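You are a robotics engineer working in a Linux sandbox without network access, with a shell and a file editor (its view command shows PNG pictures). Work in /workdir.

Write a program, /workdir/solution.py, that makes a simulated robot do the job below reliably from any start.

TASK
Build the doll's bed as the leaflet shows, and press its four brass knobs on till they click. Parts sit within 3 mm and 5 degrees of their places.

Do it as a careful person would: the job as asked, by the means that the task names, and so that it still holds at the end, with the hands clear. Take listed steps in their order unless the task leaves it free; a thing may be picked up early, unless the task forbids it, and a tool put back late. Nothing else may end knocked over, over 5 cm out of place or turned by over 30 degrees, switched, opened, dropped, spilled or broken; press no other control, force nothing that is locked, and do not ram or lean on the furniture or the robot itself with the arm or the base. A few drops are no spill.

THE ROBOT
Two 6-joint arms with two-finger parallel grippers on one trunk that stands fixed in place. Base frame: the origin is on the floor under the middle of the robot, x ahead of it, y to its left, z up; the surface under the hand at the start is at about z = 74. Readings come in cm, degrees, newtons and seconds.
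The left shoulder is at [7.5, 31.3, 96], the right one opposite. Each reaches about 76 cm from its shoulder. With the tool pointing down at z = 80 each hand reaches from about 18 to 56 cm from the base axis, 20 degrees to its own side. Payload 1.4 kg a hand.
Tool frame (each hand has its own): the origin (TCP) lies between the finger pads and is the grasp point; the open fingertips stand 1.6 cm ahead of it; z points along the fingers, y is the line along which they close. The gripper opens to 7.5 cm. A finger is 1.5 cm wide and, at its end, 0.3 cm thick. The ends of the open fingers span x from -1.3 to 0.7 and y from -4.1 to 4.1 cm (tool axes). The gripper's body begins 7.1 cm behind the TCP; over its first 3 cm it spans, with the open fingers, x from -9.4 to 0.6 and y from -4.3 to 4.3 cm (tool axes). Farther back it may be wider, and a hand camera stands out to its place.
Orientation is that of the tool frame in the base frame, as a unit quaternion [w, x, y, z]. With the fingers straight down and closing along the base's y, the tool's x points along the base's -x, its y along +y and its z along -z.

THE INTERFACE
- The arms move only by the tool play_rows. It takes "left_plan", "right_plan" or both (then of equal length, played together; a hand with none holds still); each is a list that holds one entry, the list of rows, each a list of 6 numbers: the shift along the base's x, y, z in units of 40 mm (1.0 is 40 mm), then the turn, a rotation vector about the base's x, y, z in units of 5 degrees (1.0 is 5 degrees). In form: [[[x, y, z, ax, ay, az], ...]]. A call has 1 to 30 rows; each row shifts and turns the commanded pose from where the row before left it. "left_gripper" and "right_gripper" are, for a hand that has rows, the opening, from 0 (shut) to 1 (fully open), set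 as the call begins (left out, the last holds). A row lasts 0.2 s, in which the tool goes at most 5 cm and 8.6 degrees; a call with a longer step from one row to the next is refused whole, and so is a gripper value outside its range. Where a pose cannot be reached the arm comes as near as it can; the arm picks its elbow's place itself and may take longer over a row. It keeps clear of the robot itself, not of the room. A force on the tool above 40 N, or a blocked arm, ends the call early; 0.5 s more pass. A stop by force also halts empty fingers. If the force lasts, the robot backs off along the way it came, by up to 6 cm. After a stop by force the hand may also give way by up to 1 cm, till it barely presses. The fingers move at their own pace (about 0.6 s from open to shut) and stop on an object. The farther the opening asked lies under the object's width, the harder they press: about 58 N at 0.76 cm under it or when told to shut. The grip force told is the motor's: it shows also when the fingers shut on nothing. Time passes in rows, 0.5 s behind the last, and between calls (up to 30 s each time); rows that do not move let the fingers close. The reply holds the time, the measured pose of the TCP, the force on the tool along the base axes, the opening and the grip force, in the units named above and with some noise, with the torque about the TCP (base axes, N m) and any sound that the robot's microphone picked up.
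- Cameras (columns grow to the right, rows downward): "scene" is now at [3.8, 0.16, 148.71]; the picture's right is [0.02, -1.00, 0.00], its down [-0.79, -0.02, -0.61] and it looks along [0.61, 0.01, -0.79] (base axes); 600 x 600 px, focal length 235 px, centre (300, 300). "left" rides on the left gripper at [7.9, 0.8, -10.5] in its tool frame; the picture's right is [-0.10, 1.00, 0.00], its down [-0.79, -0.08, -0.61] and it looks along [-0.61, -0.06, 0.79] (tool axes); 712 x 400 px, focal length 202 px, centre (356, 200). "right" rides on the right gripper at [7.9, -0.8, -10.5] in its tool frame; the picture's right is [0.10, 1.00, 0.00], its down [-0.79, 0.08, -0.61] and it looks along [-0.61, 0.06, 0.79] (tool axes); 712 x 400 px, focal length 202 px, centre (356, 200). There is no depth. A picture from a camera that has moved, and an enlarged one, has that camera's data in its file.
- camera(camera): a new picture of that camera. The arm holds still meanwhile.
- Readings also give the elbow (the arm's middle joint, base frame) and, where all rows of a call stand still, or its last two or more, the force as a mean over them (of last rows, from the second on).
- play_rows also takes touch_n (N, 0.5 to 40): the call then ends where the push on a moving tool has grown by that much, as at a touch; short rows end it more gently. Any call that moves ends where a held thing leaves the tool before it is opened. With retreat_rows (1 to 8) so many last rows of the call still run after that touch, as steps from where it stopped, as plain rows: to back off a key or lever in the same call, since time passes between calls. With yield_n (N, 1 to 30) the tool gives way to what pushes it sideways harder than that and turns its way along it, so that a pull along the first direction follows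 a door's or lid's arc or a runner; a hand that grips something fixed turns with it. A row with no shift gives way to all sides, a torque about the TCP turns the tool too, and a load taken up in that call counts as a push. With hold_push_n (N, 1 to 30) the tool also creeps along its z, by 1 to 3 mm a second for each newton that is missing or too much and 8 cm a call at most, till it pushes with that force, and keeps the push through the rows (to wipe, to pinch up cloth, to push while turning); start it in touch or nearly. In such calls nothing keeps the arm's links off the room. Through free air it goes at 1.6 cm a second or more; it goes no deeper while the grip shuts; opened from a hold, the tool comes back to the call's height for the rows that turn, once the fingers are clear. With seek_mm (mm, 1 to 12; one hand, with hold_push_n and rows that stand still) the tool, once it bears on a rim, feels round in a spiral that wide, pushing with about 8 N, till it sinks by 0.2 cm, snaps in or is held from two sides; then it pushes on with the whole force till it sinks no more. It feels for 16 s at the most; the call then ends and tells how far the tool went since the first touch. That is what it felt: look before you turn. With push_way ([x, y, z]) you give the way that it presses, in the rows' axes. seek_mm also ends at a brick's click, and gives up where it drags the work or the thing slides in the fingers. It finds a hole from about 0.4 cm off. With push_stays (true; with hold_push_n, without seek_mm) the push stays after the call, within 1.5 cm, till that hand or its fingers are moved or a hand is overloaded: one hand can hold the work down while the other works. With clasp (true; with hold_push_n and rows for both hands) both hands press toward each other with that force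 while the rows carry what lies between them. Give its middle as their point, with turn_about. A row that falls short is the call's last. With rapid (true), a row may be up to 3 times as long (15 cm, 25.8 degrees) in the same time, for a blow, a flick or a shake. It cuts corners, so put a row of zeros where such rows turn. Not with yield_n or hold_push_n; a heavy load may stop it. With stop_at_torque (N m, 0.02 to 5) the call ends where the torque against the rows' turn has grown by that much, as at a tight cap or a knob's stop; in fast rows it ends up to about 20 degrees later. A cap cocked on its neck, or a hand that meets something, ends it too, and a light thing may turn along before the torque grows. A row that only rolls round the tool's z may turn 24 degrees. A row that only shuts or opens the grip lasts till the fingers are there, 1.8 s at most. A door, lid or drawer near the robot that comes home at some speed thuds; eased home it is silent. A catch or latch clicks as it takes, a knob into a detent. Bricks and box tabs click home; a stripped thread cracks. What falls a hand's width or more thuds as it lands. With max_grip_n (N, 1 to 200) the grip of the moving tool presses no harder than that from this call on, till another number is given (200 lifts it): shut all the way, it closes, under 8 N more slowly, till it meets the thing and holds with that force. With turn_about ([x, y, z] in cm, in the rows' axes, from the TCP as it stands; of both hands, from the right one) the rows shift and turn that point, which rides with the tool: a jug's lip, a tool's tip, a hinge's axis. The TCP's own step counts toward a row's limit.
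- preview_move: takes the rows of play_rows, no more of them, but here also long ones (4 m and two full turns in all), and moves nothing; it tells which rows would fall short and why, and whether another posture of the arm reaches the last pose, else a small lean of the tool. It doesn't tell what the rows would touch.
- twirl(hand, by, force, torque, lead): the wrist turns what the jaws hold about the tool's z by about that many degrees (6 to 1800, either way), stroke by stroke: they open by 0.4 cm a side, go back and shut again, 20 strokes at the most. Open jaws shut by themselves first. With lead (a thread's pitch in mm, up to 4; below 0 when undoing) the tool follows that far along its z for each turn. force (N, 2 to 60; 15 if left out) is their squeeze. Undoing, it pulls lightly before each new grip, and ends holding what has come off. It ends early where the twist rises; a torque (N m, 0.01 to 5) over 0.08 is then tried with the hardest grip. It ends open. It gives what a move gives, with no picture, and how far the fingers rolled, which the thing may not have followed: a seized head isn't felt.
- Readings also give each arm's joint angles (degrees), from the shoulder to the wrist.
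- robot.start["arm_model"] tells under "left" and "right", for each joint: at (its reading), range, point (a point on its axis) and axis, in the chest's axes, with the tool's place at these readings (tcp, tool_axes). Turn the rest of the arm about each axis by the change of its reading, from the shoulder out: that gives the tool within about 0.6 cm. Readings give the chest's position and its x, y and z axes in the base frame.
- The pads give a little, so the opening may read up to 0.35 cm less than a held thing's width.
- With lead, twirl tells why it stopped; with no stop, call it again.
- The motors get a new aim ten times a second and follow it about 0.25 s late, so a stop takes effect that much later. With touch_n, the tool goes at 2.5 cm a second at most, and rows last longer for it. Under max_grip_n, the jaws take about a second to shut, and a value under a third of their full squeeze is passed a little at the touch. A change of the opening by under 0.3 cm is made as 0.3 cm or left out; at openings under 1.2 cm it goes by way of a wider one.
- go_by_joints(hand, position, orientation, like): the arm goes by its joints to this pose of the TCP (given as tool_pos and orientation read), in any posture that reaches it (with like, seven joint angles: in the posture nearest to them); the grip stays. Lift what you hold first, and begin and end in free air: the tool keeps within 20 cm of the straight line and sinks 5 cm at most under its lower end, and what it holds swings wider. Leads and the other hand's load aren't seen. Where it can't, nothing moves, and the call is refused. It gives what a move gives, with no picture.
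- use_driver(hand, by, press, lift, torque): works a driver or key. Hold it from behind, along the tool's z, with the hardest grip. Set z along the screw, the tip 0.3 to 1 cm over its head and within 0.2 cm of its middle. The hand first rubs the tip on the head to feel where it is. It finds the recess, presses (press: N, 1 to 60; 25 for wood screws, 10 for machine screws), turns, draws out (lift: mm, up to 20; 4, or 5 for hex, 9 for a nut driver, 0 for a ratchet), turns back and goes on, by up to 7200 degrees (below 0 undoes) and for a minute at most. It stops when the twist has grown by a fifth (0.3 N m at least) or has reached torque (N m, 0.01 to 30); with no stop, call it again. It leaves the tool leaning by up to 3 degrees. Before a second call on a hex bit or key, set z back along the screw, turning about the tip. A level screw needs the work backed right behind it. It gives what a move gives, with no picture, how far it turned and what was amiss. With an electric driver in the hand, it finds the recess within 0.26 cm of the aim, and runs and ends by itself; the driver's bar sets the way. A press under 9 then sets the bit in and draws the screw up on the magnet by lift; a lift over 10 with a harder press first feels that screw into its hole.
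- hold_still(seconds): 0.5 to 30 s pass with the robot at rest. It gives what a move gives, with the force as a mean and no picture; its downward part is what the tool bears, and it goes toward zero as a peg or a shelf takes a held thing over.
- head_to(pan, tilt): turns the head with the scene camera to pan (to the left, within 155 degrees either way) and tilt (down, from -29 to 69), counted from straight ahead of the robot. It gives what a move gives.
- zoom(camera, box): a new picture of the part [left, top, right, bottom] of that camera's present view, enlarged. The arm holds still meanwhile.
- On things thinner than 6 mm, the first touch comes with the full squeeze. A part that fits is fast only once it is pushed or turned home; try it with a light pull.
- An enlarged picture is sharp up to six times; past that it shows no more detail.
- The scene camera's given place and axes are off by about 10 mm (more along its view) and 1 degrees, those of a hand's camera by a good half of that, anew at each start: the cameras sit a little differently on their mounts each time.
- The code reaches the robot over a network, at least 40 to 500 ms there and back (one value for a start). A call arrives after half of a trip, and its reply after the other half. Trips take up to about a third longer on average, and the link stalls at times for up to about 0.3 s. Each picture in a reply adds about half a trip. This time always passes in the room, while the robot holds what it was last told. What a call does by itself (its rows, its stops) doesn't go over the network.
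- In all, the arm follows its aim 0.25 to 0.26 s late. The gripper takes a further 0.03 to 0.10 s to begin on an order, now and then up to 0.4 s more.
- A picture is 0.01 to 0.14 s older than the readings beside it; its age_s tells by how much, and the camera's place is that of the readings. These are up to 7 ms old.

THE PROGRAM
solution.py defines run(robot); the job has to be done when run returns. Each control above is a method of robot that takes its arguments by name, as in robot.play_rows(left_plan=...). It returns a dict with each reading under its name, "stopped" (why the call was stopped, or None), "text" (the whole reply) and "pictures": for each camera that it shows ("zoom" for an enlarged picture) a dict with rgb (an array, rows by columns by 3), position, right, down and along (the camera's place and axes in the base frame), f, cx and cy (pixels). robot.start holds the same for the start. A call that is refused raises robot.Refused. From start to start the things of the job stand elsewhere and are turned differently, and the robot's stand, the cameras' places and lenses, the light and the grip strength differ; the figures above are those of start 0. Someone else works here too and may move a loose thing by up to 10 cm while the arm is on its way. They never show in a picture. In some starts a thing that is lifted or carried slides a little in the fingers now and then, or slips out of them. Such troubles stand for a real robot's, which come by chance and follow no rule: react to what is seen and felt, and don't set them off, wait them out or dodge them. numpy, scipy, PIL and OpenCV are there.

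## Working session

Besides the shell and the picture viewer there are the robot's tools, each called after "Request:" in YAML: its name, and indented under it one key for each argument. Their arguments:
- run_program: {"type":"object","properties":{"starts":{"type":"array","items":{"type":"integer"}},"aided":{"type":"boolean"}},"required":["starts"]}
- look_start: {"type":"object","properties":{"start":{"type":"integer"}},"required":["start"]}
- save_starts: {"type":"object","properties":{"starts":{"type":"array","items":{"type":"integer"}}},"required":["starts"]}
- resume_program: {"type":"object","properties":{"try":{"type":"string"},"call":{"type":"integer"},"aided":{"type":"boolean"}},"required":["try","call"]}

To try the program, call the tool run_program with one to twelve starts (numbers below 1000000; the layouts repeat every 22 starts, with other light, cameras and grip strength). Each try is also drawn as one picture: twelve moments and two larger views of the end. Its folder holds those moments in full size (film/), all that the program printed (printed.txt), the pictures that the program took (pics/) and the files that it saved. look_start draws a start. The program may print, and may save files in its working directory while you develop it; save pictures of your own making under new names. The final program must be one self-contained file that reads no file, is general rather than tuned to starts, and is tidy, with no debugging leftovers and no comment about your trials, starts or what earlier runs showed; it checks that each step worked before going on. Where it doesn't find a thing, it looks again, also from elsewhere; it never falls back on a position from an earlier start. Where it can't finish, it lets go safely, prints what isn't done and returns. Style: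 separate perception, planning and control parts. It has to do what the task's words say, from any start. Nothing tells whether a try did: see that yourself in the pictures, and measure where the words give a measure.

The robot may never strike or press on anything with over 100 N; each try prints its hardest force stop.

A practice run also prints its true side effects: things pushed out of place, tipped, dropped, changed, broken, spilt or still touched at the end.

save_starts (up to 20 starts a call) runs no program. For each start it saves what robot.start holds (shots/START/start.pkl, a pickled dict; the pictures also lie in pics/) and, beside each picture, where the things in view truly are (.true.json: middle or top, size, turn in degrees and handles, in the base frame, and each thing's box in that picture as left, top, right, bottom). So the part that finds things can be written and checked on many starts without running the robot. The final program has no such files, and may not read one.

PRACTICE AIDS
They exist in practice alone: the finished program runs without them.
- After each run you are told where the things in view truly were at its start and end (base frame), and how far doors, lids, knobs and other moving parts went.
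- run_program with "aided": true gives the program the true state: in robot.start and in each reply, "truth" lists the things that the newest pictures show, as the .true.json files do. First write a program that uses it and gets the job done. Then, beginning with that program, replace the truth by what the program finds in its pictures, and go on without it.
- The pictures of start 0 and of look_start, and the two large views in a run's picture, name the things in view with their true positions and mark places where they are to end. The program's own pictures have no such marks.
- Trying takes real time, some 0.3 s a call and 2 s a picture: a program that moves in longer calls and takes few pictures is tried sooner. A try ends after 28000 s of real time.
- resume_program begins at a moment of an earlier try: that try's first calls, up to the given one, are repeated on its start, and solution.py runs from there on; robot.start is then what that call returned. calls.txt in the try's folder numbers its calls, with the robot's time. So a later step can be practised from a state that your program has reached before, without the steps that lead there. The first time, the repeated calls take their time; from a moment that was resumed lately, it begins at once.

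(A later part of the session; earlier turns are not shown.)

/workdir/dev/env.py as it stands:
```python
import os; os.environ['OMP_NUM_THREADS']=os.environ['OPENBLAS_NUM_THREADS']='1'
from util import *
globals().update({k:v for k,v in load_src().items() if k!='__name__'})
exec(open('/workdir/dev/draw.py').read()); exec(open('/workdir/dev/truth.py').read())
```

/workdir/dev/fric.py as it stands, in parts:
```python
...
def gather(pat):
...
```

```bash
cd /workdir && cat src/e_world.py
```

```text
# ======================================================================================
# Perception: the model of the world, kept up to date by looks
# ======================================================================================

class ArmModel:
    """Where one arm, its fingers and its camera truly stand."""

    def __init__(self, drive, picture):
        self.drive, self.side, self.linkage = drive, drive.side, drive.linkage
        self.calibration = Calibration(self.linkage)
        self.tool = Frame(self.linkage.pose(drive.q))
        self.camera = Frame(self.tool.pose.inv @ camera_pose(picture), self.tool)
        self.fingers = {s: Frame(Pose(), self.tool, solid) for s, solid in FINGER_SOLIDS.items()}
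        self.links = {k: Frame(Pose(), None, solid) for k, solid in LINK_SCREENS.items()}
        self.bodies = [*self.fingers.values(), *self.links.values(),
                       *(Frame(Pose(), self.fingers[s], solid) for s, solid in FINGER_FEET.items()),
                       Frame(Pose(), self.tool, PALM), Frame(Pose(), self.tool, CAMERA_MOUNT)]
        self.update()

    def update(self):
        self.q, self.opening = self.drive.q, self.drive.reading("width")
        places, axes = self.calibration.chain(self.q)
        self.tool.local = Pose(places[-1], axes[-1])
        for k, link in self.links.items():
            link.local = Pose(places[k], axes[k])
        for side, finger in self.fingers.items():
            finger.local = Pose((0, side * self.opening / 2, 0))

    def fit_camera(self, pictures):
        """Finds how the camera sits on the hand from the open fingers in its pictures."""
        views = [View(picture, self.camera) for picture in pictures]
        fit = Fit(views, self.fingers.values(), {self.camera: freedom(0.6, 0.4)}, spacing=5)
        fit.search()
        fit.refine((5, 3, 2))


class World:
    """The board, the parts, the arms and the cameras. Places count from the board as first seen."""

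    BOARD_LEVEL = 74.9
    WORK_AREA = box(-25, 23, -56, 62, -1, 5)
    BED_ROOM = box(-10, 10, -16, 16, 0, 14)
    POOR = 0.35

    def __init__(self, link, drives):
        self.link = link
        self.start_pictures = link.readings["pictures"]
        self.arms = [ArmModel(drive, self.start_pictures[drive.side]) for drive in drives]
        self.scene = Frame(camera_pose(self.start_pictures["scene"]))
        cameras = {"scene": self.scene, **{arm.side: arm.camera for arm in self.arms}}
        self.wide = {name: View(self.start_pictures[name], camera) for name, camera in cameras.items()}
        self.board = Frame(Pose(), None, SOLIDS["board"])
        self.bed = Frame(Pose())
        self.parts, self.holder, self.felt = [], None, {}

    def update(self):
        for arm in self.arms:
            arm.update()

    @property
    def things(self):
        return self.parts + [self.holder] * (self.holder is not None)

    @property
    def screens(self):
        return [body for arm in self.arms for body in arm.bodies]

    def loose(self, kind=None):
        return [part for part in self.parts if part.slot is None and kind in (None, part.kind)]

    def missing(self, kind):
        return COUNTS[kind] - sum(part.kind == kind for part in self.parts)

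    def held(self, body):
        return any(body.rides_on(arm.tool) for arm in self.arms)

    def forget(self, part):
        self.parts.remove(part)
        if part.slot:
            part.slot.part = None

    # ---- pictures ---------------------------------------------------------------------

    def _window(self, name, points, most):
        """The part of a camera's picture that holds these points; None where it is most of it."""
        wide = self.wide[name]
        points = points[wide.shows(points, -60)]
        if not len(points):
            return None
        pixels = np.clip(wide.project(points)[0], 0, wide.size)
        half = max(np.max(np.ptp(pixels, axis=0) / wide.size), 1 / most) * wide.size / 2
        middle = np.clip((pixels.min(0) + pixels.max(0)) / 2, half, wide.size - half)
        return np.r_[middle - half, middle + half] if half[0] < 0.4 * wide.size[0] else None

    def scene_view(self, points):
        return View(self.link.picture("scene", self._window("scene", points, 6)), self.scene)

    def hand_view(self, arm, points=np.zeros((0, 3))):
        self.update()
        return View(self.link.picture(arm.side, self._window(arm.side, points, 3.5)), arm.camera)

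    def overview(self, wide):
        """The whole work area, put together from enlargements of the scene camera."""
        strips = [self.board.pose(box(-25, 23, y, y + 43, -1, 5)) for y in (-57, -19, 19)]
        return mosaic([wide] + [self.link.picture("scene", self._window("scene", strip, 6)) for strip in strips],
                      self.scene)

    # ---- finding ----------------------------------------------------------------------

    def first_survey(self):
        """Finds the board, fits the scene camera to it, and finds the parts."""
        wide = self.link.picture("scene")
        green = green_view(wide, self.scene)
        self.board.local = guess_board(green, self.BOARD_LEVEL)
        free = {self.board: on_table(1.5, 1.5), self.scene: freedom((0, 0, 1.2), 1.0)}
        fit = Fit([green], [Frame(Pose(), self.board, SOLIDS["felt"])], free)
        fit.search()
        fit.refine((4, 3))
        view = self.overview(wide)
        if Fit([view], [self.board], free).refine((8, 5, 3)).quality() < 0.5:
            return False
        self.find_missing(view)
        for end in self.loose("tall end"):
            end.local = nearest_twin(end.kind, end.pose, self.board.pose)
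        free = {thing: thing.doubt for thing in self.things}
        Fit([view], self.things + [self.board], {**free, self.scene: freedom(0.3, 0.2)}, self.screens).refine()
        return True

    def survey(self):
        """Checks everything in an overview, and looks for the parts that aren't where they were."""
        view = self.overview(self.link.picture("scene"))
        self._follow_board(view)
        fit = self.fit([view], {self.bed: on_table(0.6, 2)})
        for part in self._strays(fit, 10) + [part for part in self.parts if part.slot and part.family == "end"
                                             and fit.seen(part) > 40 and fit.quality(part) < 0.3]:
            self.forget(part)
        self.find_missing(view, every_way=True)

    def _follow_board(self, view):
        """If the board has slid, so has what lies on it."""
        self.update()
        before = self.board.pose
        fit = Fit([view], [self.board], {self.board: on_table(0.5, 0.7)}, self.things + self.screens)
        fit.search()
        if fit.refine().quality() < 0.5 or max(before.gap_to(self.board.pose)) < 0.2:
            fit.undo()
        for frame in self.things + [self.bed]:
            if frame.parent is None and floor_at(self.board, *frame.pose.p[:2]) == self.BOARD_LEVEL:
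                frame.local = self.board.pose @ before.inv @ frame.local

    def _strays(self, fit, points):
        """The loose parts that should show in a fit's views but don't."""
        return [part for part in self.loose()
                if part.parent is None and fit.seen(part) >= points and fit.quality(part) < self.POOR]

    def _finder(self, view):
        if view.camera not in self.felt:
            self.felt[view.camera] = felt_colour(view, self.board)
        return Finder(view, self.board, self.things + self.screens, self.felt[view.camera])

    def find_missing(self, view, every_way=False):
        """Looks through one view for the parts whose places aren't known."""
        self.update()
        finder = self._finder(view)
        if not any(map(self.missing, COUNTS)) and self.holder:
            return
        low, high = self.WORK_AREA[0], self.WORK_AREA[-1]
        places = self.board.pose(np.mgrid[low[0]:high[0]:0.55, low[1]:high[1]:0.55, 0:1].reshape(3, -1).T)
        places = places[view.shows(places, -20)][:, :2]
        for usual in (True, False) if every_way else (True,):
            for kind in filter(self.missing, COUNTS):
                rolls = ROLLS[family(kind)][:1] if usual else ROLLS[family(kind)][1:2]
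                if usual or kind != "knob":
                    for part in finder.find(kind, self.missing(kind), places, rolls):
                        part.doubt = looseness(kind, part.pose, self.board) * 0.15
                        self.parts.append(part)
        panels = [part.pose for part in self.loose() if part.family == "panel" and part.pose.tilt < 20]
        if self.holder is None and len(panels) == 2:
            middle = (panels[0].p + panels[1].p) / 2
            self.holder = Part("holder", flat_pose(*middle[:2], self.board.pose.p[2], panels[0].yaw))

    # ---- tracking ---------------------------------------------------------------------

    def fit(self, views, suspects=None):
        """Fits the model to new views, and teaches the arms' calibrations by it.

        `suspects` are frames that may be off by more than usual. The bed keeps its shape
        unless it is one of them.
        """
        self.update()
        suspects = suspects or {}
        for part in self.parts:
            if part.slot and part.family != "end" and not self.held(part):
                part.place(nearest_twin(part.kind, part.slot.pose, part.pose), part.parent)
        arms = [arm for arm in self.arms if any(view.camera is arm.camera for view in views)]
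        things = [thing for thing in self.things if thing in suspects or not self.held(thing) and any(
            view.shows(thing.pose(thing.solid.balls[:, :3])).any() for view in views)]
        free = {thing: thing.doubt for thing in things if thing.slot is None or self.bed in suspects}
        free.update({self.bed: on_table(0.1, 0.3), self.scene: freedom(0.06, 0.04), **suspects})
        free.update({arm.tool: arm.calibration.doubt(arm.q) for arm in arms})
        scene, fit = self.scene.local, Fit(views, things + [self.board], free, self.things + self.screens)
        for arm in arms:
            fit.search_for(arm.tool, [body for body in fit.bodies if not self.held(body)],
                           [view for view in views if view.camera is arm.camera])
        for frame in suspects:
            fit.search_for(frame, [thing for thing in things if thing.rides_on(frame)])
        if fit.refine((7, 4, 3)).quality() < self.POOR:
            fit.undo()
        else:
            for arm in arms:
                slot = fit.slots[arm.tool]
                arm.calibration.learn(arm.q, arm.tool.pose, fit.covariance[slot, slot])
        self.scene.local = scene
        self.update()
        return fit

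    def look(self, arm, suspects=None):
        """Fits the model to a hand's picture, and has a survey settle what doesn't fit."""
        view = self.hand_view(arm)
        if self._strays(self.fit([view], suspects), 30):
            self.survey()
        return view

    def study(self, arm, focus, suspects=None):
        """Looks closely at points of the bed: from the hand, the head, and the other hand if it keeps watch."""
        views = [self.hand_view(arm), self.scene_view(np.vstack([focus, self.bed.pose(self.BED_ROOM)]))]
        for other in self.arms:
            about = (focus[:, None] + box(-1, 1, -1, 1, -1, 1) * (2 if other is arm else 5)).reshape(-1, 3)
            if (self._window(arm.side, about, 3.5) is not None if other is arm
                    else self.wide[other.side].shows(focus, 20).all()):
                views.append(self.hand_view(other, about))
        return self.fit(views, {self.bed: on_table(0.2, 0.6), **(suspects or {})})

    def inspect(self, part, arm):
        """Looks from a hand how a loose part lies; returns whether it is still there."""
        about = part.corners(2.5)
        self.parts.remove(part)
        views = [self.hand_view(arm)]
        self.fit(views)
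        views += [self.hand_view(arm, about)] if part.kind == "knob" else []
        finder = self._finder(views[-1])
        as_known, afresh = finder.weigh(part.kind, part.pose), finder.identify(part.kind, part.pose)
        merit, pose = afresh if afresh[0] > as_known[0] + 0.04 * (part.kind != "knob") else as_known
        if merit < 0.5:
            self.find_missing(views[0])
            return False
        part.local, leeway = pose, looseness(part.kind, pose, self.board)
        views += [self.scene_view(about)] if leeway[2].any() else []
        Fit(views, [part], {part: leeway}, self.things + self.screens, 5).refine((7, 4, 3))
        part.doubt = leeway * 0.15
        self.parts.append(part)
        return True

    def confirm(self, part, slot, arm):
        """Looks whether a part that was let go sits in its slot; if so, it joins the bed."""
        on_end = part.family in ("panel", "knob")
        part.place(part.pose, slot.supports[0].part if on_end else self.bed)
        part.slot = slot.part = None
        tilt = 6 if part.kind == "knob" else np.degrees(0.7 / part.solid.radius)
        leeway = on_table(0.3, 2) if part.family == "end" else freedom((0.15, 0.15, 0.5), (tilt, tilt, tilt / 3))
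        if self.study(arm, part.corners(), {part: leeway}).quality(part) < 0.4:
            self.forget(part)
            return False
        if not slot.holds(part.pose):
            part.place(part.pose)
            return False
        part.place(nearest_twin(part.kind, part.pose, slot.pose), part.parent)
        part.slot, slot.part = slot, part
        part.doubt = on_table(0.1, 0.35) if part.family == "end" else freedom(0.06, np.degrees(0.05 / part.solid.radius))
        return True
```

```bash
cd /workdir && cat src/g_plan.py
```

```text
# ======================================================================================
# Planning: reach, clearance, routes and the order of moves
# ======================================================================================

class Carry:
    """One pick and put: the tool's pose at the pick, and the part's pose when let go."""

    def __init__(self, part, arm, grasp, pick, release, cost):
        self.part, self.arm, self.grasp, self.pick, self.release = part, arm, grasp, pick, release
        self.cost, self.settled = cost, None


def cheapest(carries):
    return min((carry for carry in carries if carry), key=lambda carry: carry.cost, default=None)


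def gap_between(part, bodies):
    balls = part.solid.balls
    return (box_gaps(part.pose(balls[:, :3]), bodies) - balls[:, 3]).min()


def stacked(poses):
    return np.array([pose.p for pose in poses]), np.array([pose.R for pose in poses])


def chained(a, b):
    """Each pose of one stack chained with each of another."""
    return (a[0][..., None, :] + np.einsum("...ij,nj->...ni", a[1], b[0]), a[1][..., None, :, :] @ b[1])


class Planner:
    LIFT, LOW_LIFT = 5.0, 2.8
    PLAY = 0.55
    LOW_MARGIN, HIGH_MARGIN = np.array([4, 4, 15, 4, 4, 4]), np.array([4, 4, 9, 4, 4, 4])
    TRANSIT_GAP = 2.2
    BEAM = screen((-6, 6, -10, 10, 0, 70))  # along the scene camera's line of sight

    def __init__(self, world):
        self.world = world
        behind = BOARD_HALF[0] + 2
        keep_out = screen((behind, 70, -25, 25, -1, 8), (behind + 2, 70, -25, 25, -1, 27),
                          (behind + 2, 70, -80, 80, -1, 4), (-60, 70, -100, -70, -1, 100))
        self.fixtures = [Frame(Pose(), world.board, keep_out),
                         Frame(Pose(), None, screen(*(np.transpose(b).ravel() for b in TRUNK_BOXES)))]
        self.slots = []

    def obstacles(self, *without):
        return [thing for thing in self.world.things if thing not in without] + self.fixtures

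    def last_slot(self, kind):
        return [slot for slot in self.slots if slot.kind == kind][-1]

    def ghosts(self, slots):
        """The parts that the bed still lacks, as bodies in their places."""
        return [Frame(slot.pose, None, SOLIDS[slot.kind]) for slot in slots if slot.part is None]

    def _gaps(self, centres, radii, obstacles, floor):
        """Least distance of each set of balls from the obstacles and from what they stand on."""
        flat = centres.reshape(-1, 3)
        low, high = flat.min(0), flat.max(0)
        near = [body for body in obstacles if norm(np.clip(middle := body.pose(body.solid.centre), low, high) - middle)
                < body.solid.radius + 10]
        gaps = box_gaps(centres, near)
        if floor:
            table = centres[..., 2] - self.world.board.pose.p[2] + BOARD_THICK
            gaps = np.minimum(gaps, np.minimum(table, box_gaps(centres, [self.world.board])) + 0.15)
        return (gaps - radii).min(-1)

    def clearance(self, arm, q, opening, obstacles, load=None, floor=True):
        """Least gap of the arm at these readings; its bulkier parts count as larger than they are."""
        places, axes = arm.calibration.chain(q)
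        hand = gripper_balls(opening)
        hand[:, 3] += 0.5 * (hand[:, 2] < -4.5)
        if load is not None:
            hand = np.vstack([hand, np.c_[load.local(load.solid.balls[:, :3]), load.solid.balls[:, 3]]])
        sets = [(places[-1], axes[-1], hand)] + [(places[k], axes[k], balls + (0, 0, 0, 1))
                                                 for k, balls in LINK_BALLS.items()]
        centres = np.concatenate([p[..., None, :] + balls[:, :3] @ np.swapaxes(R, -1, -2) for p, R, balls in sets], -2)
        return self._gaps(centres, np.concatenate([balls[:, 3] for *_, balls in sets]), obstacles, floor)

    def _strain(self, arm, q):
        room = np.minimum(q - arm.linkage.low - self.LOW_MARGIN, arm.linkage.high - self.HIGH_MARGIN - q)
        room = np.nan_to_num(room, nan=-1).min(-1)
        return np.where(room > 0, ramp(room, 14, 0), np.inf)

    def rate(self, arm, p, R, opening, rise, obstacles=None):
        """Cost of coming down by `rise` to each tool pose; without obstacles, a quick estimate."""
        cost = np.full(p.shape[:-1], np.inf)
        corners = box(-0.5, 0.6, -opening / 2, opening / 2, TIP_Z, TIP_Z)[::2]
        corners = np.vstack([corners, box(-9.8, 0.6, -4.9, 4.9, -5.4, -5.4)[::2], (12, 0, -10.5)])
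        lowest = p[..., 2] + (R[..., 2, :] @ corners.T).min(-1)
        pick = (lowest > floor_at(self.world.board, p[..., 0], p[..., 1]) - 0.9 * (obstacles is not None)) & (R[..., 2, 2] < 0.3)
        p, R = p[pick], R[pick]
        qs = [arm.calibration.solve(p + EZ * rise * share, R) for share in (0, 1)]
        own = np.maximum(*(self._strain(arm, q) for q in qs))
        own += ramp(np.linalg.norm(p - arm.linkage.base, axis=1), 40, 70)
        within = np.isfinite(own)
        if obstacles is not None and within.any():
            low, high = (q[within] for q in qs)
            gap = self.clearance(arm, np.array([low, (2 * low + high) / 3, high]), opening, obstacles).min(0)
            own[within] += np.where(gap > 0.2, 2 * ramp(gap, 0.55, 0.2), np.inf)
        cost[pick] = own
        return cost

    def options(self, arm, kind, grasps, poses, rise, obstacles=None, picking=False):
        """For each pose of a part and each grasp: the least cost, and the symmetry that gives it."""
        turns, extra = zip(*symmetries(kind))
        p, R = chained(chained(stacked(poses), stacked(turns)),
                       stacked([grasp.approach if picking else grasp.local for grasp in grasps]))
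        widths = np.array([grasp.span if picking else grasp.width for grasp in grasps])
        cost = np.zeros(p.shape[:-1])
        for width in set(widths):
            same = widths == width
            cost[..., same] = self.rate(arm, p[:, :, same], R[:, :, same], width + 2 * self.PLAY, rise, obstacles)
        cost += np.array(extra)[:, None]
        return cost.min(1), cost.argmin(1)

    def picks(self, part, arm, grasps, obstacles, rise=LIFT):
        """The grasps that can take a part as it lies, each with its cost and tool pose, best first."""
        if not grasps:
            return []
        cost, turn = self.options(arm, part.kind, grasps, [part.pose], rise, obstacles, picking=True)
        turns = symmetries(part.kind)
        return sorted(((c + grasp.cost, grasp, part.pose @ turns[k][0] @ grasp.approach)
                       for c, k, grasp in zip(cost[0], turn[0], grasps) if np.isfinite(c)), key=first)

    def _carry(self, part, arm, picks, pose, rise, obstacles):
        if not picks:
            return None
        put, turn = self.options(arm, part.kind, [grasp for _, grasp, _ in picks], [pose], rise, obstacles)
        k = np.argmin(total := put[0] + [cost for cost, _, _ in picks])
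        release = pose @ symmetries(part.kind)[turn[0, k]][0]
        return Carry(part, arm, *picks[k][1:], release, total[k]) if np.isfinite(total[k]) else None

    @staticmethod
    def _grasps(part, rough):
        return (rough_grasps if rough else grasps_of)(part.kind, nearest_roll(part.kind, part.pose))

    def direct(self, part, slot, rough=False, ghosts=(), exact=True):
        """The cheapest way of taking a part to its slot in one grip, or None."""
        if rough and part.kind == "knob":
            return None
        grasps = self._grasps(part, rough)
        at_pick, at_put = (self.obstacles(*w) + list(ghosts) if exact else None for w in ((), (part,)))
        return cheapest(self._carry(part, arm, self.picks(part, arm, grasps, at_pick), slot.pose,
                                    HOVER[part.kind], at_put) for arm in self.world.arms)

    def handle(self, part, ghosts=()):
        """The best grasp on a part of the bed, to press it or to shift it; or None."""
        grasps = pressing_grasps() if part.kind == "knob" else grasps_of(part.kind)
        return cheapest(Carry(part, arm, grasp, tool, part.pose, cost) for arm in self.world.arms for cost, grasp, tool
                        in self.picks(part, arm, grasps, self.obstacles() + list(ghosts), self.LOW_LIFT)[:1])

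    def room_before(self, kind):
        """What the bed takes up on the felt by the time that parts of a kind have their turn."""
        if family(kind) == "end" or kind == "rail" and self.slots[1].part is None:
            return self.ghosts(self.slots[:{"tall end": 0, "short end": 1, "rail": 2}[kind]])
        middle = self.slots[0].pose.toward(self.slots[1].pose, 0.5)
        return [Frame(middle, None, screen((-9.6, 9.6, -16.1, 16.1, 0, 7.5)))] + self.ghosts(self.slots[:2])

    def _spots(self, part, obstacles, count=300):
        """Free places on the felt, each as the pose of letting go, the pose after, and a cost."""
        random, board, solid = np.random.default_rng(0), self.world.board.pose, part.solid
        roll = nearest_roll(part.kind, part.pose)
        if part.kind == "knob":
            rolls, count = [(90, 90)], count // 2
        elif part.family == "end" or roll == 0:
            rolls = [(0, 0)]
        else:
            rolls = [(roll - 53 * np.sign(roll), roll - 90 * np.sign(roll)), (roll, roll)]
        tries = count * (60 if part.kind == "rail" else 15)
        shares = random.random((tries, 2)) ** (1.6, 1)
        middles = board(np.c_[2 - BOARD_HALF + shares * (2 * BOARD_HALF - (9, 4)), np.zeros(tries)])
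        yaws = random.uniform(0, 360, tries)
        lying = resting(part.kind, rot(EX, rolls[0][1]), 0, 0, 0)
        spread = lying(solid.balls[:, :3]) @ np.swapaxes(spin(2, yaws), 1, 2)
        borne = middles[:, None] + spread * (0.7 if part.kind in ("slat", "rail") else 1)
        inside = np.all(np.abs(board.inv(borne)[..., :2]) < BOARD_HALF - 2, (1, 2))
        gaps = np.zeros(tries)
        gaps[inside] = np.min([box_gaps((middles[:, None] + spread)[inside] + EZ * rise, obstacles) - solid.balls[:, 3]
                               for rise in (0, self.LIFT)], (0, 2))
        spots = []
        for k in np.flatnonzero(gaps > (3.5 if len(rolls) > 1 else 1.8))[:count]:
            poses = [resting(part.kind, rot(EZ, yaws[k]) @ rot(EX, angle), *middles[k] + EZ * 0.6 * (angle % 90 > 0))
                     for angle in rolls[k % len(rolls)]]
            spots.append((*poses, 1.5 * ramp(gaps[k], 6, 1.8)))
        return spots

    def park(self, part, slot, rough=False, for_long=False):
        """A carry to a free place from which the part goes best to its slot, or None."""
        arms, kind = self.world.arms, part.kind
        picks = [self.picks(part, arm, self._grasps(part, rough), self.obstacles()) for arm in arms]
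        bed = self.room_before(kind) if for_long else []
        spots = self._spots(part, self.obstacles(part) + bed) if any(picks) and part.family != "panel" else []
        if not spots:
            return None
        release, settled, crowding = zip(*spots)
        earlier = self.ghosts(self.slots[:self.slots.index(slot)])
        fixed = self.obstacles(*self.world.loose(), self.world.holder) + earlier
        seated = Part(kind, slot.pose)
        puts = [self.picks(seated, arm, grasps_of(kind), fixed, HOVER[kind]) for arm in arms]

        def legs(ends, poses):
            cost = np.full((len(arms), len(poses)), np.inf)
            for k, (arm, own) in enumerate(zip(arms, ends)):
                if own:
                    before, grasps, _ = zip(*own[:14])
                    cost[k] = (self.options(arm, kind, grasps, poses, self.LIFT)[0] + before).min(1)
            return cost

        there, onward = legs(picks, release), legs(puts, settled)
        away = np.array([[norm((pose.p - arm.linkage.base)[:2]) for pose in settled] for arm in arms])
        detour = (12 + away.max(0) / 20 + 10 * ramp(away.min(0), 44, 62)
                  + [abs(nearest_roll(kind, pose)) / 15 * (kind != "knob") for pose in settled])
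        hopeful, safe = (there.min(0) + ahead + crowding for ahead in (np.minimum(onward.min(0), detour), detour))
        best = None
        for k in dict.fromkeys([*np.argsort(hopeful)[:40], *np.argsort(safe)[:20]]):
            if hopeful[k] >= (best.cost - 0.7 if best else np.inf):
                continue
            a, b = there[:, k].argmin(), onward[:, k].argmin()
            carry = self._carry(part, arms[a], picks[a][:30], release[k], self.LIFT, self.obstacles(part))
            after = Part(kind, settled[k])
            if carry and not (for_long and self.in_the_way(after)):
                again = self.picks(after, arms[b], [grasp for _, grasp, _ in puts[b]],
                                   self.obstacles(part) + earlier + [after])
                ahead = {grasp: cost - grasp.cost for cost, grasp, _ in puts[b]}
                carry.settled = settled[k]
                carry.cost += min([detour[k]] + [cost + ahead[grasp] for cost, grasp, _ in again]) + crowding[k]
                best = cheapest((best, carry))
        return best

    def put_aside(self, part, arm):
        """A carry that takes a held part to a free place on the felt."""
        grasp, obstacles = Grasp(part.local.inv, arm.opening, 0), self.obstacles(part)
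        spots = self._spots(part, obstacles + self.room_before(part.kind))
        cost, turn = self.options(arm, part.kind, [grasp], [spot[0] for spot in spots], self.LIFT, obstacles)
        k = np.argmin(cost[:, 0] + [spot[2] for spot in spots])
        carry = Carry(part, arm, grasp, None, spots[k][0] @ symmetries(part.kind)[turn[k, 0]][0], cost[k, 0])
        carry.settled = spots[k][1]
        return carry

    def next_carry(self, parts, slot, for_long=False):
        """The best next move toward filling a slot with one of these parts, or None."""
        best = None
        for parking, rough, extra in ((False, False, 0), (True, False, 2), (False, True, 2), (True, True, 5)):
            if best and best.cost < extra + 3 or for_long and not parking:
                continue
            carry = cheapest(self.park(part, slot, rough, for_long) if parking else self.direct(part, slot, rough)
                             for part in parts)
            if carry:
                carry.cost += 2 * parking
            best = cheapest((best, carry))
        return best

    def in_the_way(self, part):
        """Whether a loose part lies in the bed's room, or so near that it couldn't be taken later."""
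        room = self.room_before(part.kind)
        gap = gap_between(part, room)
        if part.family in ("panel", "holder") or gap > 12:
            return False
        if gap < (4 if part.family == "end" else 1.2):
            return True
        turn = self.slots.index(self.last_slot(part.kind)) - (part.kind == "rail" and self.slots[1].part is None)
        before = [Frame(slot.actual, None, SOLIDS[slot.kind]) for slot in self.slots[:turn]]
        now, then = (min([9] + [pick[0] for arm in self.world.arms for pick in
                                self.picks(part, arm, self._grasps(part, False), self.fixtures + bed)[:1]])
                     for bed in ([], before))
        return then > now + 3 or then == 9

    def choose_site(self):
        """Lays the bed along the board's near edge, where it takes the fewest moves to build."""
        board, ranked = self.world.board.pose, []
        for y in np.arange(-26, 26.1, 1.5):
            self.slots = bed_slots(board @ Pose((10.4 - BOARD_HALF[0], y, 0)))
            if max(abs(slot.pose.p[1]) for slot in self.slots[:2]) < 40:
                ranked.append((self._site_cost(), self.slots))
        ranked.sort(key=first)
        best = (np.inf, ranked[0][1])
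        for cost, self.slots in ranked:
            if cost < best[0]:
                best = min(best, (cost + self._reach_cost(), self.slots), key=first)
        self.slots = best[1]

    def _site_cost(self):
        cost = 0.0
        for thing in self.world.things:
            weight = {"rail": 8, "end": 0, "panel": 100, "holder": 100}.get(thing.family, 4)
            if weight:
                gap = gap_between(thing, self.room_before(thing.kind))
                cost += weight * ramp(gap, 3.0 if weight == 100 else 6.0, 1.2)
            if thing.family in ("end", "rail", "slat"):
                carry = self.direct(thing, self.last_slot(thing.kind), exact=False)
                cost += min(carry.cost if carry else np.inf, 6)
        return cost

    def _reach_cost(self):
        """The cost of the steps that leave no choice: the far rail, the panels and the far knobs."""
        ends, rail = self.ghosts(self.slots[:2]), Part("rail", self.slots[2].pose)
        costs = [min([60] + [pick[0] for arm in self.world.arms for pick in
                             self.picks(rail, arm, grasps_of("rail"), ends + self.fixtures, HOVER["rail"])[:1]])]
        things, self.world.parts = self.world.parts, self.world.loose("tall panel") + self.world.loose("short panel")
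        for slot in self.slots[9:11]:
            for panel in self.world.loose(slot.kind):
                carry = self.direct(panel, slot, ghosts=ends)
                costs.append(carry.cost if carry else 60)
                self.world.parts = [part for part in self.world.parts if part is not panel]
        for slot in self.slots[11:13]:
            carry = self.handle(Part("knob", slot.pose), ends)
            costs.append(1.5 * carry.cost if carry else 60)
        self.world.parts = things
        return sum(costs)

    def vantage(self, arm, pose, opening, load=None):
        """Joint angles at or near a tool pose, with room for the errors that only a look takes away."""
        offsets = np.mgrid[-3:3.1:1.5, -3:3.1:1.5, 0:4.1:2].reshape(3, -1).T
        offsets = offsets[np.argsort(np.linalg.norm(offsets, axis=1))]
        q = arm.calibration.solve(pose.p + offsets * np.array([1, 0.5])[:, None, None], pose.R + 0 * offsets[..., None])
        within = np.all(arm.linkage.room(q) > 2, 0)
        if not within.any():
            return q[0, 0]
        gaps, midway = self.clearance(arm, q[:, within], opening, self.obstacles(load), load)
        merit = np.minimum(gaps, self.TRANSIT_GAP + 0.3) - 0.15 * np.linalg.norm(offsets[within], axis=1)
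        return q[0, within][np.argmax(merit - 5 * (midway < min(gaps[0], 1.0) - 0.1))]

    def _other_arm(self, arm):
        return [body for other in self.world.arms if other is not arm for body in other.bodies]

    def lookout(self, arm, slot):
        """Joint angles from which the idle arm's camera sees a joint from the side, or None."""
        focus = joint_points(slot.kind, slot.gates[0]) + EZ * 0.3
        middle, side = focus.mean(0), np.sign(arm.linkage.base[1])
        bearing, height, away, roll = (values.ravel() for values in np.meshgrid(
            side * np.arange(45, 151, 15), (15, 25, 35, 47), (30, 38, 48, 60), (-45, 0, 45)))
        R = spin(2, bearing + 180) @ spin(1, 90 + height) @ spin(2, roll)
        ways, R = -R[..., 2], R @ rot(EY, 18)
        eyes = middle + ways * away[:, None]
        q = arm.calibration.solve(eyes - R @ arm.camera.local.p, R)
        sight = unit(self.world.scene.pose.p - middle)
        merit = np.linalg.norm(cross(ways, sight), axis=1) * np.minimum(1, 42 / away) - 0.15 * self._strain(arm, q)
        q, eyes, merit = (values[np.isfinite(merit)] for values in (q, eyes, merit))
        if not len(q):
            return None
        working = self._other_arm(arm)
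        screens = working + [part for part in self.world.parts
                             if part.slot and part.slot not in slot.supports]
        points, eyes = np.tile(focus, (len(q), 1)), np.repeat(eyes, len(focus), 0)
        hidden = np.any([body.solid.hides(body.pose.inv(points), body.pose.inv(eyes), 0.4) for body in screens], 0)
        merit -= 0.6 * hidden.reshape(len(q), -1).mean(1) + 0.0008 * np.abs(q - arm.q).max(1)
        lowered = [Frame(body.pose.shifted(-EZ * HOVER[slot.kind]), None, body.solid) for body in working]
        beam = Frame(Pose(middle, swing(EZ, sight)), None, self.BEAM)
        rooms = [self.clearance(arm, q, arm.opening, bodies, floor=False)
                 for bodies in (self.obstacles(), working + lowered, [beam])]
        merit -= 0.2 * ramp(rooms[1], 9, 5) + 0.3 * ramp(rooms[2], 3, -2)
        clear = (rooms[0] > 3) & (rooms[1] > 5) & (rooms[2] > -2)
        return q[clear][np.argmax(merit[clear])] if clear.any() else None

    def route(self, arm, goal, opening, load=None):
        """Joint waypoints from where the arm is to a goal, clear of everything; or None."""
        overhung = [body for body in self.fixtures[:1] if load is not None and gap_between(load, [body]) < 0.5]
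        obstacles = [body for body in self.obstacles(load) if body not in overhung] + self._other_arm(arm)
        start = arm.q
        ends = self.clearance(arm, np.array([start, goal]), opening, obstacles, load)
        tools = [arm.calibration.pose(q) for q in (start, goal)]

        def raised(q, tool):
            upward = [arm.calibration.solve(tool.p + EZ * rise, tool.R) for rise in (4, 9, 15, 22)]
            upward = [[node] for node in upward if arm.linkage.room(node) > 3]
            tipped = [nodes + [(nodes or [q])[0] - (0, angle, 0, 0, 0, 0)]
                      for nodes in [[]] + upward[:2] for angle in (12, 24, 36)]
            outward = [[q + (angle * np.sign(arm.linkage.base[1]), 0, 0, 0, 0, 0)] for angle in (15, 30)]
            return [[q] + nodes for nodes in [[]] + upward + tipped + outward]

        def shortfall(a, b):
            key = a.tobytes() + b.tobytes()
            if key not in checked:
                qs = np.linspace(a, b, int(np.abs(b - a).max() / 2) + 2)
                places = arm.calibration.chain(qs)[0][-1]
                needed = np.min([gap - 0.15 + 0.25 * np.maximum(np.linalg.norm(places - tool.p, axis=1) - 4, 0)
                                 for gap, tool in zip(ends, tools)], 0)
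                checked[key] = np.max(np.minimum(needed, self.TRANSIT_GAP)
                                      - self.clearance(arm, qs, opening, obstacles, load))
            return checked[key]

        checked, paths = {}, []
        for a, b in itertools.product(raised(start, tools[0]), raised(goal, tools[1])):
            paths += [a + b[::-1], a + [rest_joints(arm)] + b[::-1]]
        paths.sort(key=lambda path: np.sum(np.linalg.norm(np.diff(path, axis=0) * (1, 1, 1, .6, .5, .3), axis=1) + 5))
        for allowed in (0.0, 0.7):
            for path in paths:
                legs = sorted(zip(path, path[1:]), key=lambda leg: np.abs(leg[1] - leg[0]).max())
                if all(shortfall(a, b) <= allowed for a, b in legs):
                    return path[1:]
        return None


def rest_joints(arm):
    """Drawn back and up, so that the scene camera sees the whole board."""
    return np.array([5 * np.sign(arm.linkage.base[1]), -35, 85, 75, 0, 0.0])
```

```bash
cd /workdir && cat dev/fric.py dev/rail.py dev/ev.sh dev/harness.py dev/rp.py
```

```text
import sys; sys.path.insert(0,'/workdir/dev')
from env import *
exec(open('/workdir/dev/state.py').read())
np.set_printoptions(precision=2,suppress=True,linewidth=200)
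def gather(pat):
    D=[]
    for d in sorted(glob.glob('/workdir/runs/'+pat)):
        if not os.path.exists(d+'/rec.pkl'): continue
        st=pickle.load(open(d+'/start.pkl','rb'))
        for r in records(d):
            if r['t']!='move' or 'prev' not in r: continue
            prev=np.vstack([r['q0'],*r['prev']]) if r['rows']<=3 else np.array(r['prev'])
            last=prev[-1]-prev[0]
            D.append(dict(run=d.split('/')[-1],side=r['side'],n=r['n'],q0=r['q0'],q=r['q'],goal=r['goal'],rows=r['rows'],last=last,lead=r['lead'],L=Linkage(st['arm_model'][r['side']],st['chest position'])))
    return D
def loads(L,q):
    P,A=L.chain(q); J=[]
    pts=[(P[1]+P[2])/2,(P[2]+P[3])/2,P[4],P[5]+A[5]@np.array([0,0,6.])]
    G=np.zeros((6,4))
    for j in range(6):
        ax=A[j][:,L.AXES[j]]
        for k,(p,first_) in enumerate(zip(pts,(1,2,3,5))):
            if j<=first_: G[j,k]=np.cross(p-P[j],[0,0,-1.])@ax/100
    return G
import sys,re,numpy as np
run,a,b=sys.argv[1],int(sys.argv[2]),int(sys.argv[3]); mv=len(sys.argv)>4
num=lambda s:[float(x) for x in re.findall(r'-?\d+\.?\d*',s)]
for l in open(f'/workdir/runs/{run}/log.txt'):
    w=l.split()
    if not w[0].isdigit() or not a<=int(w[0])<=b: continue
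    t=' '.join(w[2:])
    if t.startswith('study off'):
        G=re.findall(r'\[([^\]]*)\]',t.split(' T[')[0]); g=np.array(num(G[-1])).reshape(-1,3)
        T=re.findall(r'T\[([^\]]*)\] y(\S+) t(\S+)',t)
        print(w[0],'off',' / '.join(' '.join(f'{x*10:.1f}' for x in r) for r in g),'|',' ; '.join(c.replace(', ',' ')+f' {float(y):.0f}'+(f' t{tt}' if tt!='0' else '') for c,y,tt in T))
    elif t.startswith('mv'):
        if mv:
            d,e=[np.array(num(x)) for x in re.findall(r'\[([^\]]*)\]',t)]
            print('   ',' '.join(f'J{k+1}:{d[k]:.2f}({e[k]:+.2f})' for k in range(6) if abs(d[k])>.03 or abs(e[k])>.1))
    elif t.startswith(('ENTER','SETBACK','CONFIRM','grip','lookout')): print(w[0],t[:70])
#!/bin/bash
# ev.sh RUN [FROM TO] : events only
awk -v a=${2:-0} -v b=${3:-99999} '$1>=a && $1<=b' /workdir/runs/$1/log.txt | grep -E "SETBACK|MOVE|CONFIRM|FORGET|!!|END|ENTER|PRESS |SQUARE|found|lookout None|Error" | sed 's/  */ /g; s/^ //; s/ slot (.*T\[/ T[/; s/ d\[.*//; s/ rough False//; s/\(\.[0-9]\)[0-9]/\1/g; s/ t0\.0)/)/g; s/,74\.9 / /g' | cut -d' ' -f1,3- | awk '{ if ($2=="ENTER") {e=e substr($3,1,1)} else { if (e!="") printf "%s ", e; e=""; print } }' | cut -c1-${4:-125}

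class Stop(BaseException): pass
H=dict(n=0,pics=0,depth=0,t0=time.time(),limit=1e9,job=None,fits=0)
def log(*a):
    j=H['job']; t=j.world.link.readings['time'] if j else 0
    H['log'].write(f"{H['n']:4d} {t:6.1f} "+' '*H['depth']+' '.join(f'{x:.2f}' if isinstance(x,float) else str(x) for x in a)+'\n'); H['log'].flush()
def rec(**k): pickle.dump(dict(n=H['n'],**k),H['rec']); H['rec'].flush()
def fp(p): return f'({p.p[0]:.2f},{p.p[1]:.2f},{p.p[2]:.2f} y{p.yaw:.1f} t{p.tilt:.1f})'
def hook(cls,name,before=None,after=None):
    old=getattr(cls,name)
    def new(self,*a,**k):
        c=before(self,*a,**k) if before else None
        H['depth']+=1
        try: r=old(self,*a,**k)
        finally: H['depth']-=1
        if after: after(self,c,r,*a,**k)
        return r
    setattr(cls,name,new)
def install():
    np.set_printoptions(precision=2,suppress=True,linewidth=250)
    H['log']=open('log.txt','w'); H['rec']=open('rec.pkl','wb')
    def call_b(s,name,**k):
        if s.readings['time']>H['limit'] or os.path.exists('/workdir/dev/STOP'): raise Stop()
    def call_a(s,c,r,name,**k):
        H['n']+=1
        odd=[l for l in r['text'].split('\n') if not l.startswith(('time','left_','right_','chest','head pan','left joints','right joints','stops so far')) and l.strip()]
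        if name in('camera','zoom'):
            for p in r['pictures'].values(): p['rgb']=np.ascontiguousarray(p['rgb']); H.setdefault('ids',{})[id(p['rgb'])]=(H['pics'],{q:v for q,v in p.items() if q!='rgb'}); H['pics']+=1
            odd=[l for l in odd if 'ound' in l or 'hear' in l]
        if odd or r['stopped']: log('!!',name,r['stopped'],' | '.join(odd)[:300])
    hook(Link,'call',call_b,call_a)
    def fol_a(s,c,r,path,*a,**k):
        rec(t='move',side=s.side,q0=c[0],lead=c[1],goal=path[-1],prev=path[-3:],rows=len(path),q=s.q,F=s.reading('contact_force'),T=s.reading('wrist_torque'))
        log('mv',s.side[0],len(path),'d',path[-1]-c[0],'e',s.q-path[-1])
    hook(Drive,'follow',lambda s,*a,**k:(s.q,dict(zip((1,-1),s.leads(a[0][-1])))),fol_a)
    hook(Drive,'grip',None,lambda s,c,r,o:log('grip',float(o),'->',s.reading('width')))
    def tag(f):
        W=H['job'].world
        return 'bed' if f is W.bed else W.parts.index(f) if f in W.parts else None
    def vtag(v):
        W=H['job'].world; cams={id(W.scene):'scene',**{id(a.camera):a.side for a in W.arms}}
        return (cams[id(v.camera)],*H['ids'].get(id(v.rgb),(None,None)))
    def fit_b(s,views,suspects=None):
        s.update(); return snap(H['job']),{f:f.pose for f in [*(suspects or {}),*[a.tool for a in s.arms if any(v.camera is a.camera for v in views)]]},{tag(f):b for f,b in (suspects or {}).items()},list(s.parts),time.process_time(),{f:f.local for f in suspects or {}}
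    def fit_a(s,c,r,views,suspects=None):
        rec(t='fit',k=H['fits'],before=c[0],after=snap(H['job']),views=[vtag(v) for v in views],arm=vtag(views[0])[0],suspects=c[2]); 
        o=f"FIT#{H['fits']} v{len(views)} q{r.quality():.2f}"; H['fits']+=1
        for f,p in c[1].items():
            g=c[5][f].gap_to(f.local) if f in c[5] else p.gap_to(f.pose)
            o+=f" | {getattr(f,'kind','bed' if f is s.bed else 'tool')} {g[0]:.2f},{g[1]:.1f}"+(f" q{r.quality(f):.2f}/{r.seen(f)} {fp(f.pose)}" if f.solid else '')
        poor=[f'{p.kind}{fp(p.pose)}q{r.quality(p):.2f}/{r.seen(p)}' for p in s.parts if r.seen(p)>=10 and r.quality(p)<.4]; S=H['job'].planner.slots
        if s.bed in (suspects or {}) and S[0].part: o+=' | T'+fp(S[0].part.pose)+(f' S{S[1].pose.inv(S[1].part.pose.p)[:2]} {wrap(S[1].part.pose.yaw-S[0].part.pose.yaw,180):.1f}' if S[1].part else '')
        log(o,('POOR '+str(poor)) if poor else '',f'{time.process_time()-c[4]:.1f}s')
    hook(World,'forget',lambda s,p:log('FORGET',p.kind,fp(p.pose)))
    hook(World,'survey',lambda s:log('SURVEY'))
    hook(Planner,'lookout',None,lambda s,c,r,*a:log('lookout',r))
    def play_a(s,c,r,aims,opening=None):
        if H.get('pressing') and opening is None and len(aims)<=3 and not H.get('infollow'): log('bear lead',s.aim-s.q,'dq',s.q-H['pressing'][0],'F',s.reading('contact_force'),r)
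    hook(Drive,'play',None,play_a)
    hook(Drive,'bearing_down',lambda s,q,n:(H.update(pressing=[q]),log('newtons',n)))
    hook(Drive,'grip',lambda s,o:H.update(pressing=None))
    hook(World,'fit',fit_b,fit_a)
    def truth(kind=None):
        T=H['job'].world.link.readings.get('truth') or []; T=T['things'] if isinstance(T,dict) else T
        return T
    def near_truth(part):
        T=[t for t in truth() if part.family in t['name']]
        if not T: return ''
        t=min(T,key=lambda t:norm(np.array(t['centre'])-part.middle)); return f"T{t['centre']} y{t['yaw']} t{t['tilt']} d{np.array(t['centre'])-part.middle}"
    H['near_truth']=near_truth
    def insp_a(s,c,r,part,arm):
        g=c.gap_to(nearest_twin(part.kind,part.pose,c)); log('inspect',r,part.kind,fp(part.pose),f'moved {g[0]:.2f},{g[1]:.0f}',near_truth(part)); rec(t='inspect',after=snap(H['job']),pics=H['pics'])
    hook(World,'inspect',lambda s,part,arm:part.pose,insp_a)
    hook(World,'confirm',None,lambda s,c,r,part,slot,arm:log('CONFIRM',r,slot.name,fp(part.pose),'slot',fp(slot.pose),near_truth(part)))
    hook(World,'find_missing',lambda s,*a,**k:list(s.parts),lambda s,c,r,*a,**k:len(c)!=len(s.parts) and log('found',[p.kind+fp(p.pose) for p in s.parts if p not in c]))
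    hook(Hand,'steer',lambda s,b,g,k,above=0.,**kw:log('steer',s._miss(b,g,k,above)[1].round(1)),lambda s,c,r,b,g,k,above=0.,**kw:r and log('steered',r,s._miss(b,g,k,above)[1].round(1)))
    def study_a(s,c,r,slot):
        p=s.load; G=[s._gate(slot,k) for k in range(len(slot.gates))]; log('study off',*[((joint_points(p.kind,p.pose)-joint_points(p.kind,g))@g.R).ravel() for g in G],near_truth(p),*[near_truth(u.part) for u in slot.supports])
    hook(Hand,'_study',None,study_a)
    hook(Hand,'_enter',None,lambda s,c,r,*a:log('ENTER',r))
    hook(Hand,'_roomiest',None,lambda s,c,r,*a:log('room',float(r[0]),float(r[1])))
    for n in('fill','square','press','take_stock'): hook(Job,n,lambda s,*a,n=n:(rec(t='step',state=snap(s)),log('----',n,*[x.name for x in a])))
    hook(Job,'move',lambda s,c,slot:log('MOVE',c.part.kind,fp(c.part.pose),'->',slot.name if c.settled is None else 'park',fp(c.release),c.arm.side,f'cost {c.cost:.1f} rough {c.grasp.rough} lean {np.degrees(np.arccos(-c.pick.R[2,2])):.0f}'))
    hook(Hand,'press',lambda s,c:log('PRESS',fp(c.part.pose),c.arm.side,f'lean {np.degrees(np.arccos(-c.pick.R[2,2])):.0f}'),lambda s,c,r,*a:log('PRESSED',s.world.link.clicks))
    hook(Hand,'square',lambda s,c,slot:log('SQUARE',c.part.kind,c.arm.side,float(skew(slot))))
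    oi=Setback.__init__
    def init(s,*a): oi(s,*a); log('SETBACK',*a)
    Setback.__init__=init
    globals()['print']=lambda *a:None
def layout_of(st):
    best=[]
    for k in range(20):
        d=json.load(open('/workdir/dev/layouts.json'))[str(k)]; best.append((norm(np.array(d)-np.r_[st['left_tool_pos'],st['right_tool_pos'],st['head pan, tilt']]),k))
    return min(best)
def run(robot):
    import builtins
    install(); cfg=json.load(open('/workdir/dev/cfg.json')); H['limit']=cfg.get('limit',1e9); out=''
    try:
        if cfg.get('resume'):
            d,n=cfg['resume']; d='/workdir/runs/'+d; st=pickle.load(open(d+'/start.pkl','rb')); now=dict(robot.start)
            job=Job(FakeRobot(st)); job.world.link.robot=robot; H['job']=job; H['n']=n
            restore(job,[r for r in records(d) if r['t']=='step' and r['n']==n][-1]['state']); job.prepare=lambda:None
        else:
            st=dict(robot.start); job=H['job']=Job(robot)
        pickle.dump(st,open('start.pkl','wb')); H['layout']=layout_of(st)[1]; log('cwd',os.getcwd(),layout_of(st))
        out=experiment(job,cfg)
    except Stop: out='stopped'
    except Exception: log(traceback.format_exc()); out=traceback.format_exc()[-200:]
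    rec(t='end',state=snap(H['job'])); log('END',out)
    builtins.print(out,f"calls {H['n']} pics {H['pics']} real {time.time()-H['t0']:.0f} cpu {time.process_time():.0f}")
def experiment(job,cfg):
    Job.SETBACKS=cfg.get('setbacks',Job.SETBACKS)
    job.build(); job.withdraw(); return f'undone {job.undone()[:2]}'
import sys; sys.path.insert(0,'/workdir/dev')
from env import *
exec(open('/workdir/dev/state.py').read())
class Run:
    def __init__(s,name):
        s.d='/workdir/runs/'+name; s.st=pickle.load(open(s.d+'/start.pkl','rb')); s.R=records(s.d); s.job=Job(FakeRobot(s.st)); s.W=s.job.world
        s.files=[f for f in sorted(glob.glob(s.d+'/pics/*.png'),key=lambda f:int(os.path.basename(f).split('_')[0])) if not os.path.basename(f).startswith('000')]
        s.cams={'scene':s.W.scene,**{a.side:a.camera for a in s.W.arms}}; s.fits={r['k']:r for r in s.R if r['t']=='fit'}
    def view(s,cam,i,meta=None): return View({**load_pic(s.files[i]),**(meta or {})},s.cams[cam])
    def at(s,k,when='before'):
        r=s.fits[k]; restore(s.job,r[when]); W=s.W; arm={a.side:a for a in W.arms}.get(r['arm'])
        return [s.view(*v) for v in r['views'] if v[1] is not None],arm,{(W.bed if t=='bed' else W.parts[t]):b for t,b in r['suspects'].items() if t is not None and when=='before'}
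    def draw(s,V,scale=1): return [overlay(v,s.W.things+[s.W.board],s.W.screens,4,scale) for v in V]
if __name__=='__main__':
    r=Run(sys.argv[1]); ims=[]
    for k in sys.argv[2:]:
        k,*sel=k.split(':'); V,a,S=r.at(int(k.rstrip('b')),'before' if k[-1]=='b' else 'after'); ims+=r.draw([V[int(i)] for i in sel] if sel else V)
    sheet(ims,2 if len(ims)!=3 else 3,'/tmp/l.png')
```

```bash
cd /workdir && cat > /tmp/a1.py <<'EOF'
import sys; sys.path.insert(0,'/workdir/dev')
from fric import *
D=gather('014_*')
print(len(D))
# error by J3 bin for small moves
for side in ('left','right'):
  for lo,hi in ((20,45),(45,55),(55,65),(65,80),(80,100),(100,130),(130,180)):
    S=[d for d in D if d['side']==side and lo<=d['q0'][2]<hi and d['rows']<=2]
    if len(S)<5: continue
    E=np.array([d['q']-d['goal'] for d in S]); C=np.array([d['goal']-d['q0'] for d in S])
    un=np.abs(C)<.03
    print(side,lo,hi,len(S),'rms cmd',np.array([np.sqrt(np.mean(E[~un[:,j],j]**2)) if (~un[:,j]).any() else 0 for j in range(6)]),'uncmd mean',np.array([E[un[:,j],j].mean() if un[:,j].any() else 0 for j in range(6)]),'rms',np.array([np.sqrt(np.mean(E[un[:,j],j]**2)) if un[:,j].any() else 0 for j in range(6)]))
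EOF
python /tmp/a1.py
```

```text
6511
left 20 45 404 rms cmd [0.11 0.52 1.16 0.72 0.19 0.13] uncmd mean [-0.    0.04  0.28 -0.16  0.    0.  ] rms [0.06 0.12 0.82 0.37 0.05 0.05]
left 45 55 648 rms cmd [0.09 0.44 0.78 0.45 0.15 0.15] uncmd mean [ 0.    0.    0.12 -0.07 -0.    0.  ] rms [0.05 0.06 0.39 0.21 0.04 0.05]
left 55 65 508 rms cmd [0.09 0.47 0.56 0.32 0.17 0.16] uncmd mean [ 0.   -0.    0.09 -0.06 -0.    0.  ] rms [0.05 0.03 0.23 0.16 0.04 0.04]
left 65 80 516 rms cmd [0.09 0.43 0.59 0.29 0.18 0.16] uncmd mean [-0.01 -0.    0.03 -0.06  0.   -0.  ] rms [0.06 0.02 0.15 0.16 0.04 0.06]
left 80 100 320 rms cmd [0.12 0.47 0.35 0.25 0.27 0.17] uncmd mean [-0.   -0.   -0.   -0.01 -0.   -0.01] rms [0.06 0.02 0.04 0.1  0.04 0.05]
left 100 130 184 rms cmd [0.15 0.34 0.32 0.64 0.31 0.22] uncmd mean [-0.01  0.01 -0.01  0.02  0.01 -0.  ] rms [0.08 0.03 0.05 0.07 0.06 0.04]
left 130 180 16 rms cmd [0.06 0.46 0.   1.09 0.17 0.21] uncmd mean [-0.01 -0.02 -0.   -0.07  0.01  0.02] rms [0.08 0.02 0.02 0.07 0.04 0.02]
right 45 55 165 rms cmd [0.11 0.36 0.66 0.39 0.17 0.15] uncmd mean [ 0.   -0.03  0.08 -0.01  0.   -0.  ] rms [0.06 0.06 0.32 0.1  0.04 0.04]
right 55 65 227 rms cmd [0.11 0.36 0.89 0.38 0.19 0.13] uncmd mean [-0.   -0.    0.08 -0.04  0.   -0.  ] rms [0.05 0.04 0.24 0.11 0.04 0.04]
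right 65 80 290 rms cmd [0.14 0.47 0.58 0.31 0.23 0.22] uncmd mean [-0.   -0.02  0.   -0.02  0.   -0.  ] rms [0.05 0.15 0.1  0.09 0.05 0.04]
right 80 100 541 rms cmd [0.12 0.29 0.47 0.35 0.2  0.18] uncmd mean [ 0.01 -0.   -0.   -0.    0.01  0.  ] rms [0.06 0.02 0.03 0.11 0.05 0.03]
right 100 130 663 rms cmd [0.11 0.32 0.29 0.38 0.18 0.18] uncmd mean [ 0.   -0.   -0.   -0.03  0.    0.01] rms [0.06 0.02 0.03 0.12 0.06 0.04]
right 130 180 60 rms cmd [0.18 0.25 0.24 0.59 0.24 0.22] uncmd mean [ 0.01 -0.    0.   -0.02  0.    0.  ] rms [0.08 0.02 0.03 0.1  0.04 0.04]
```

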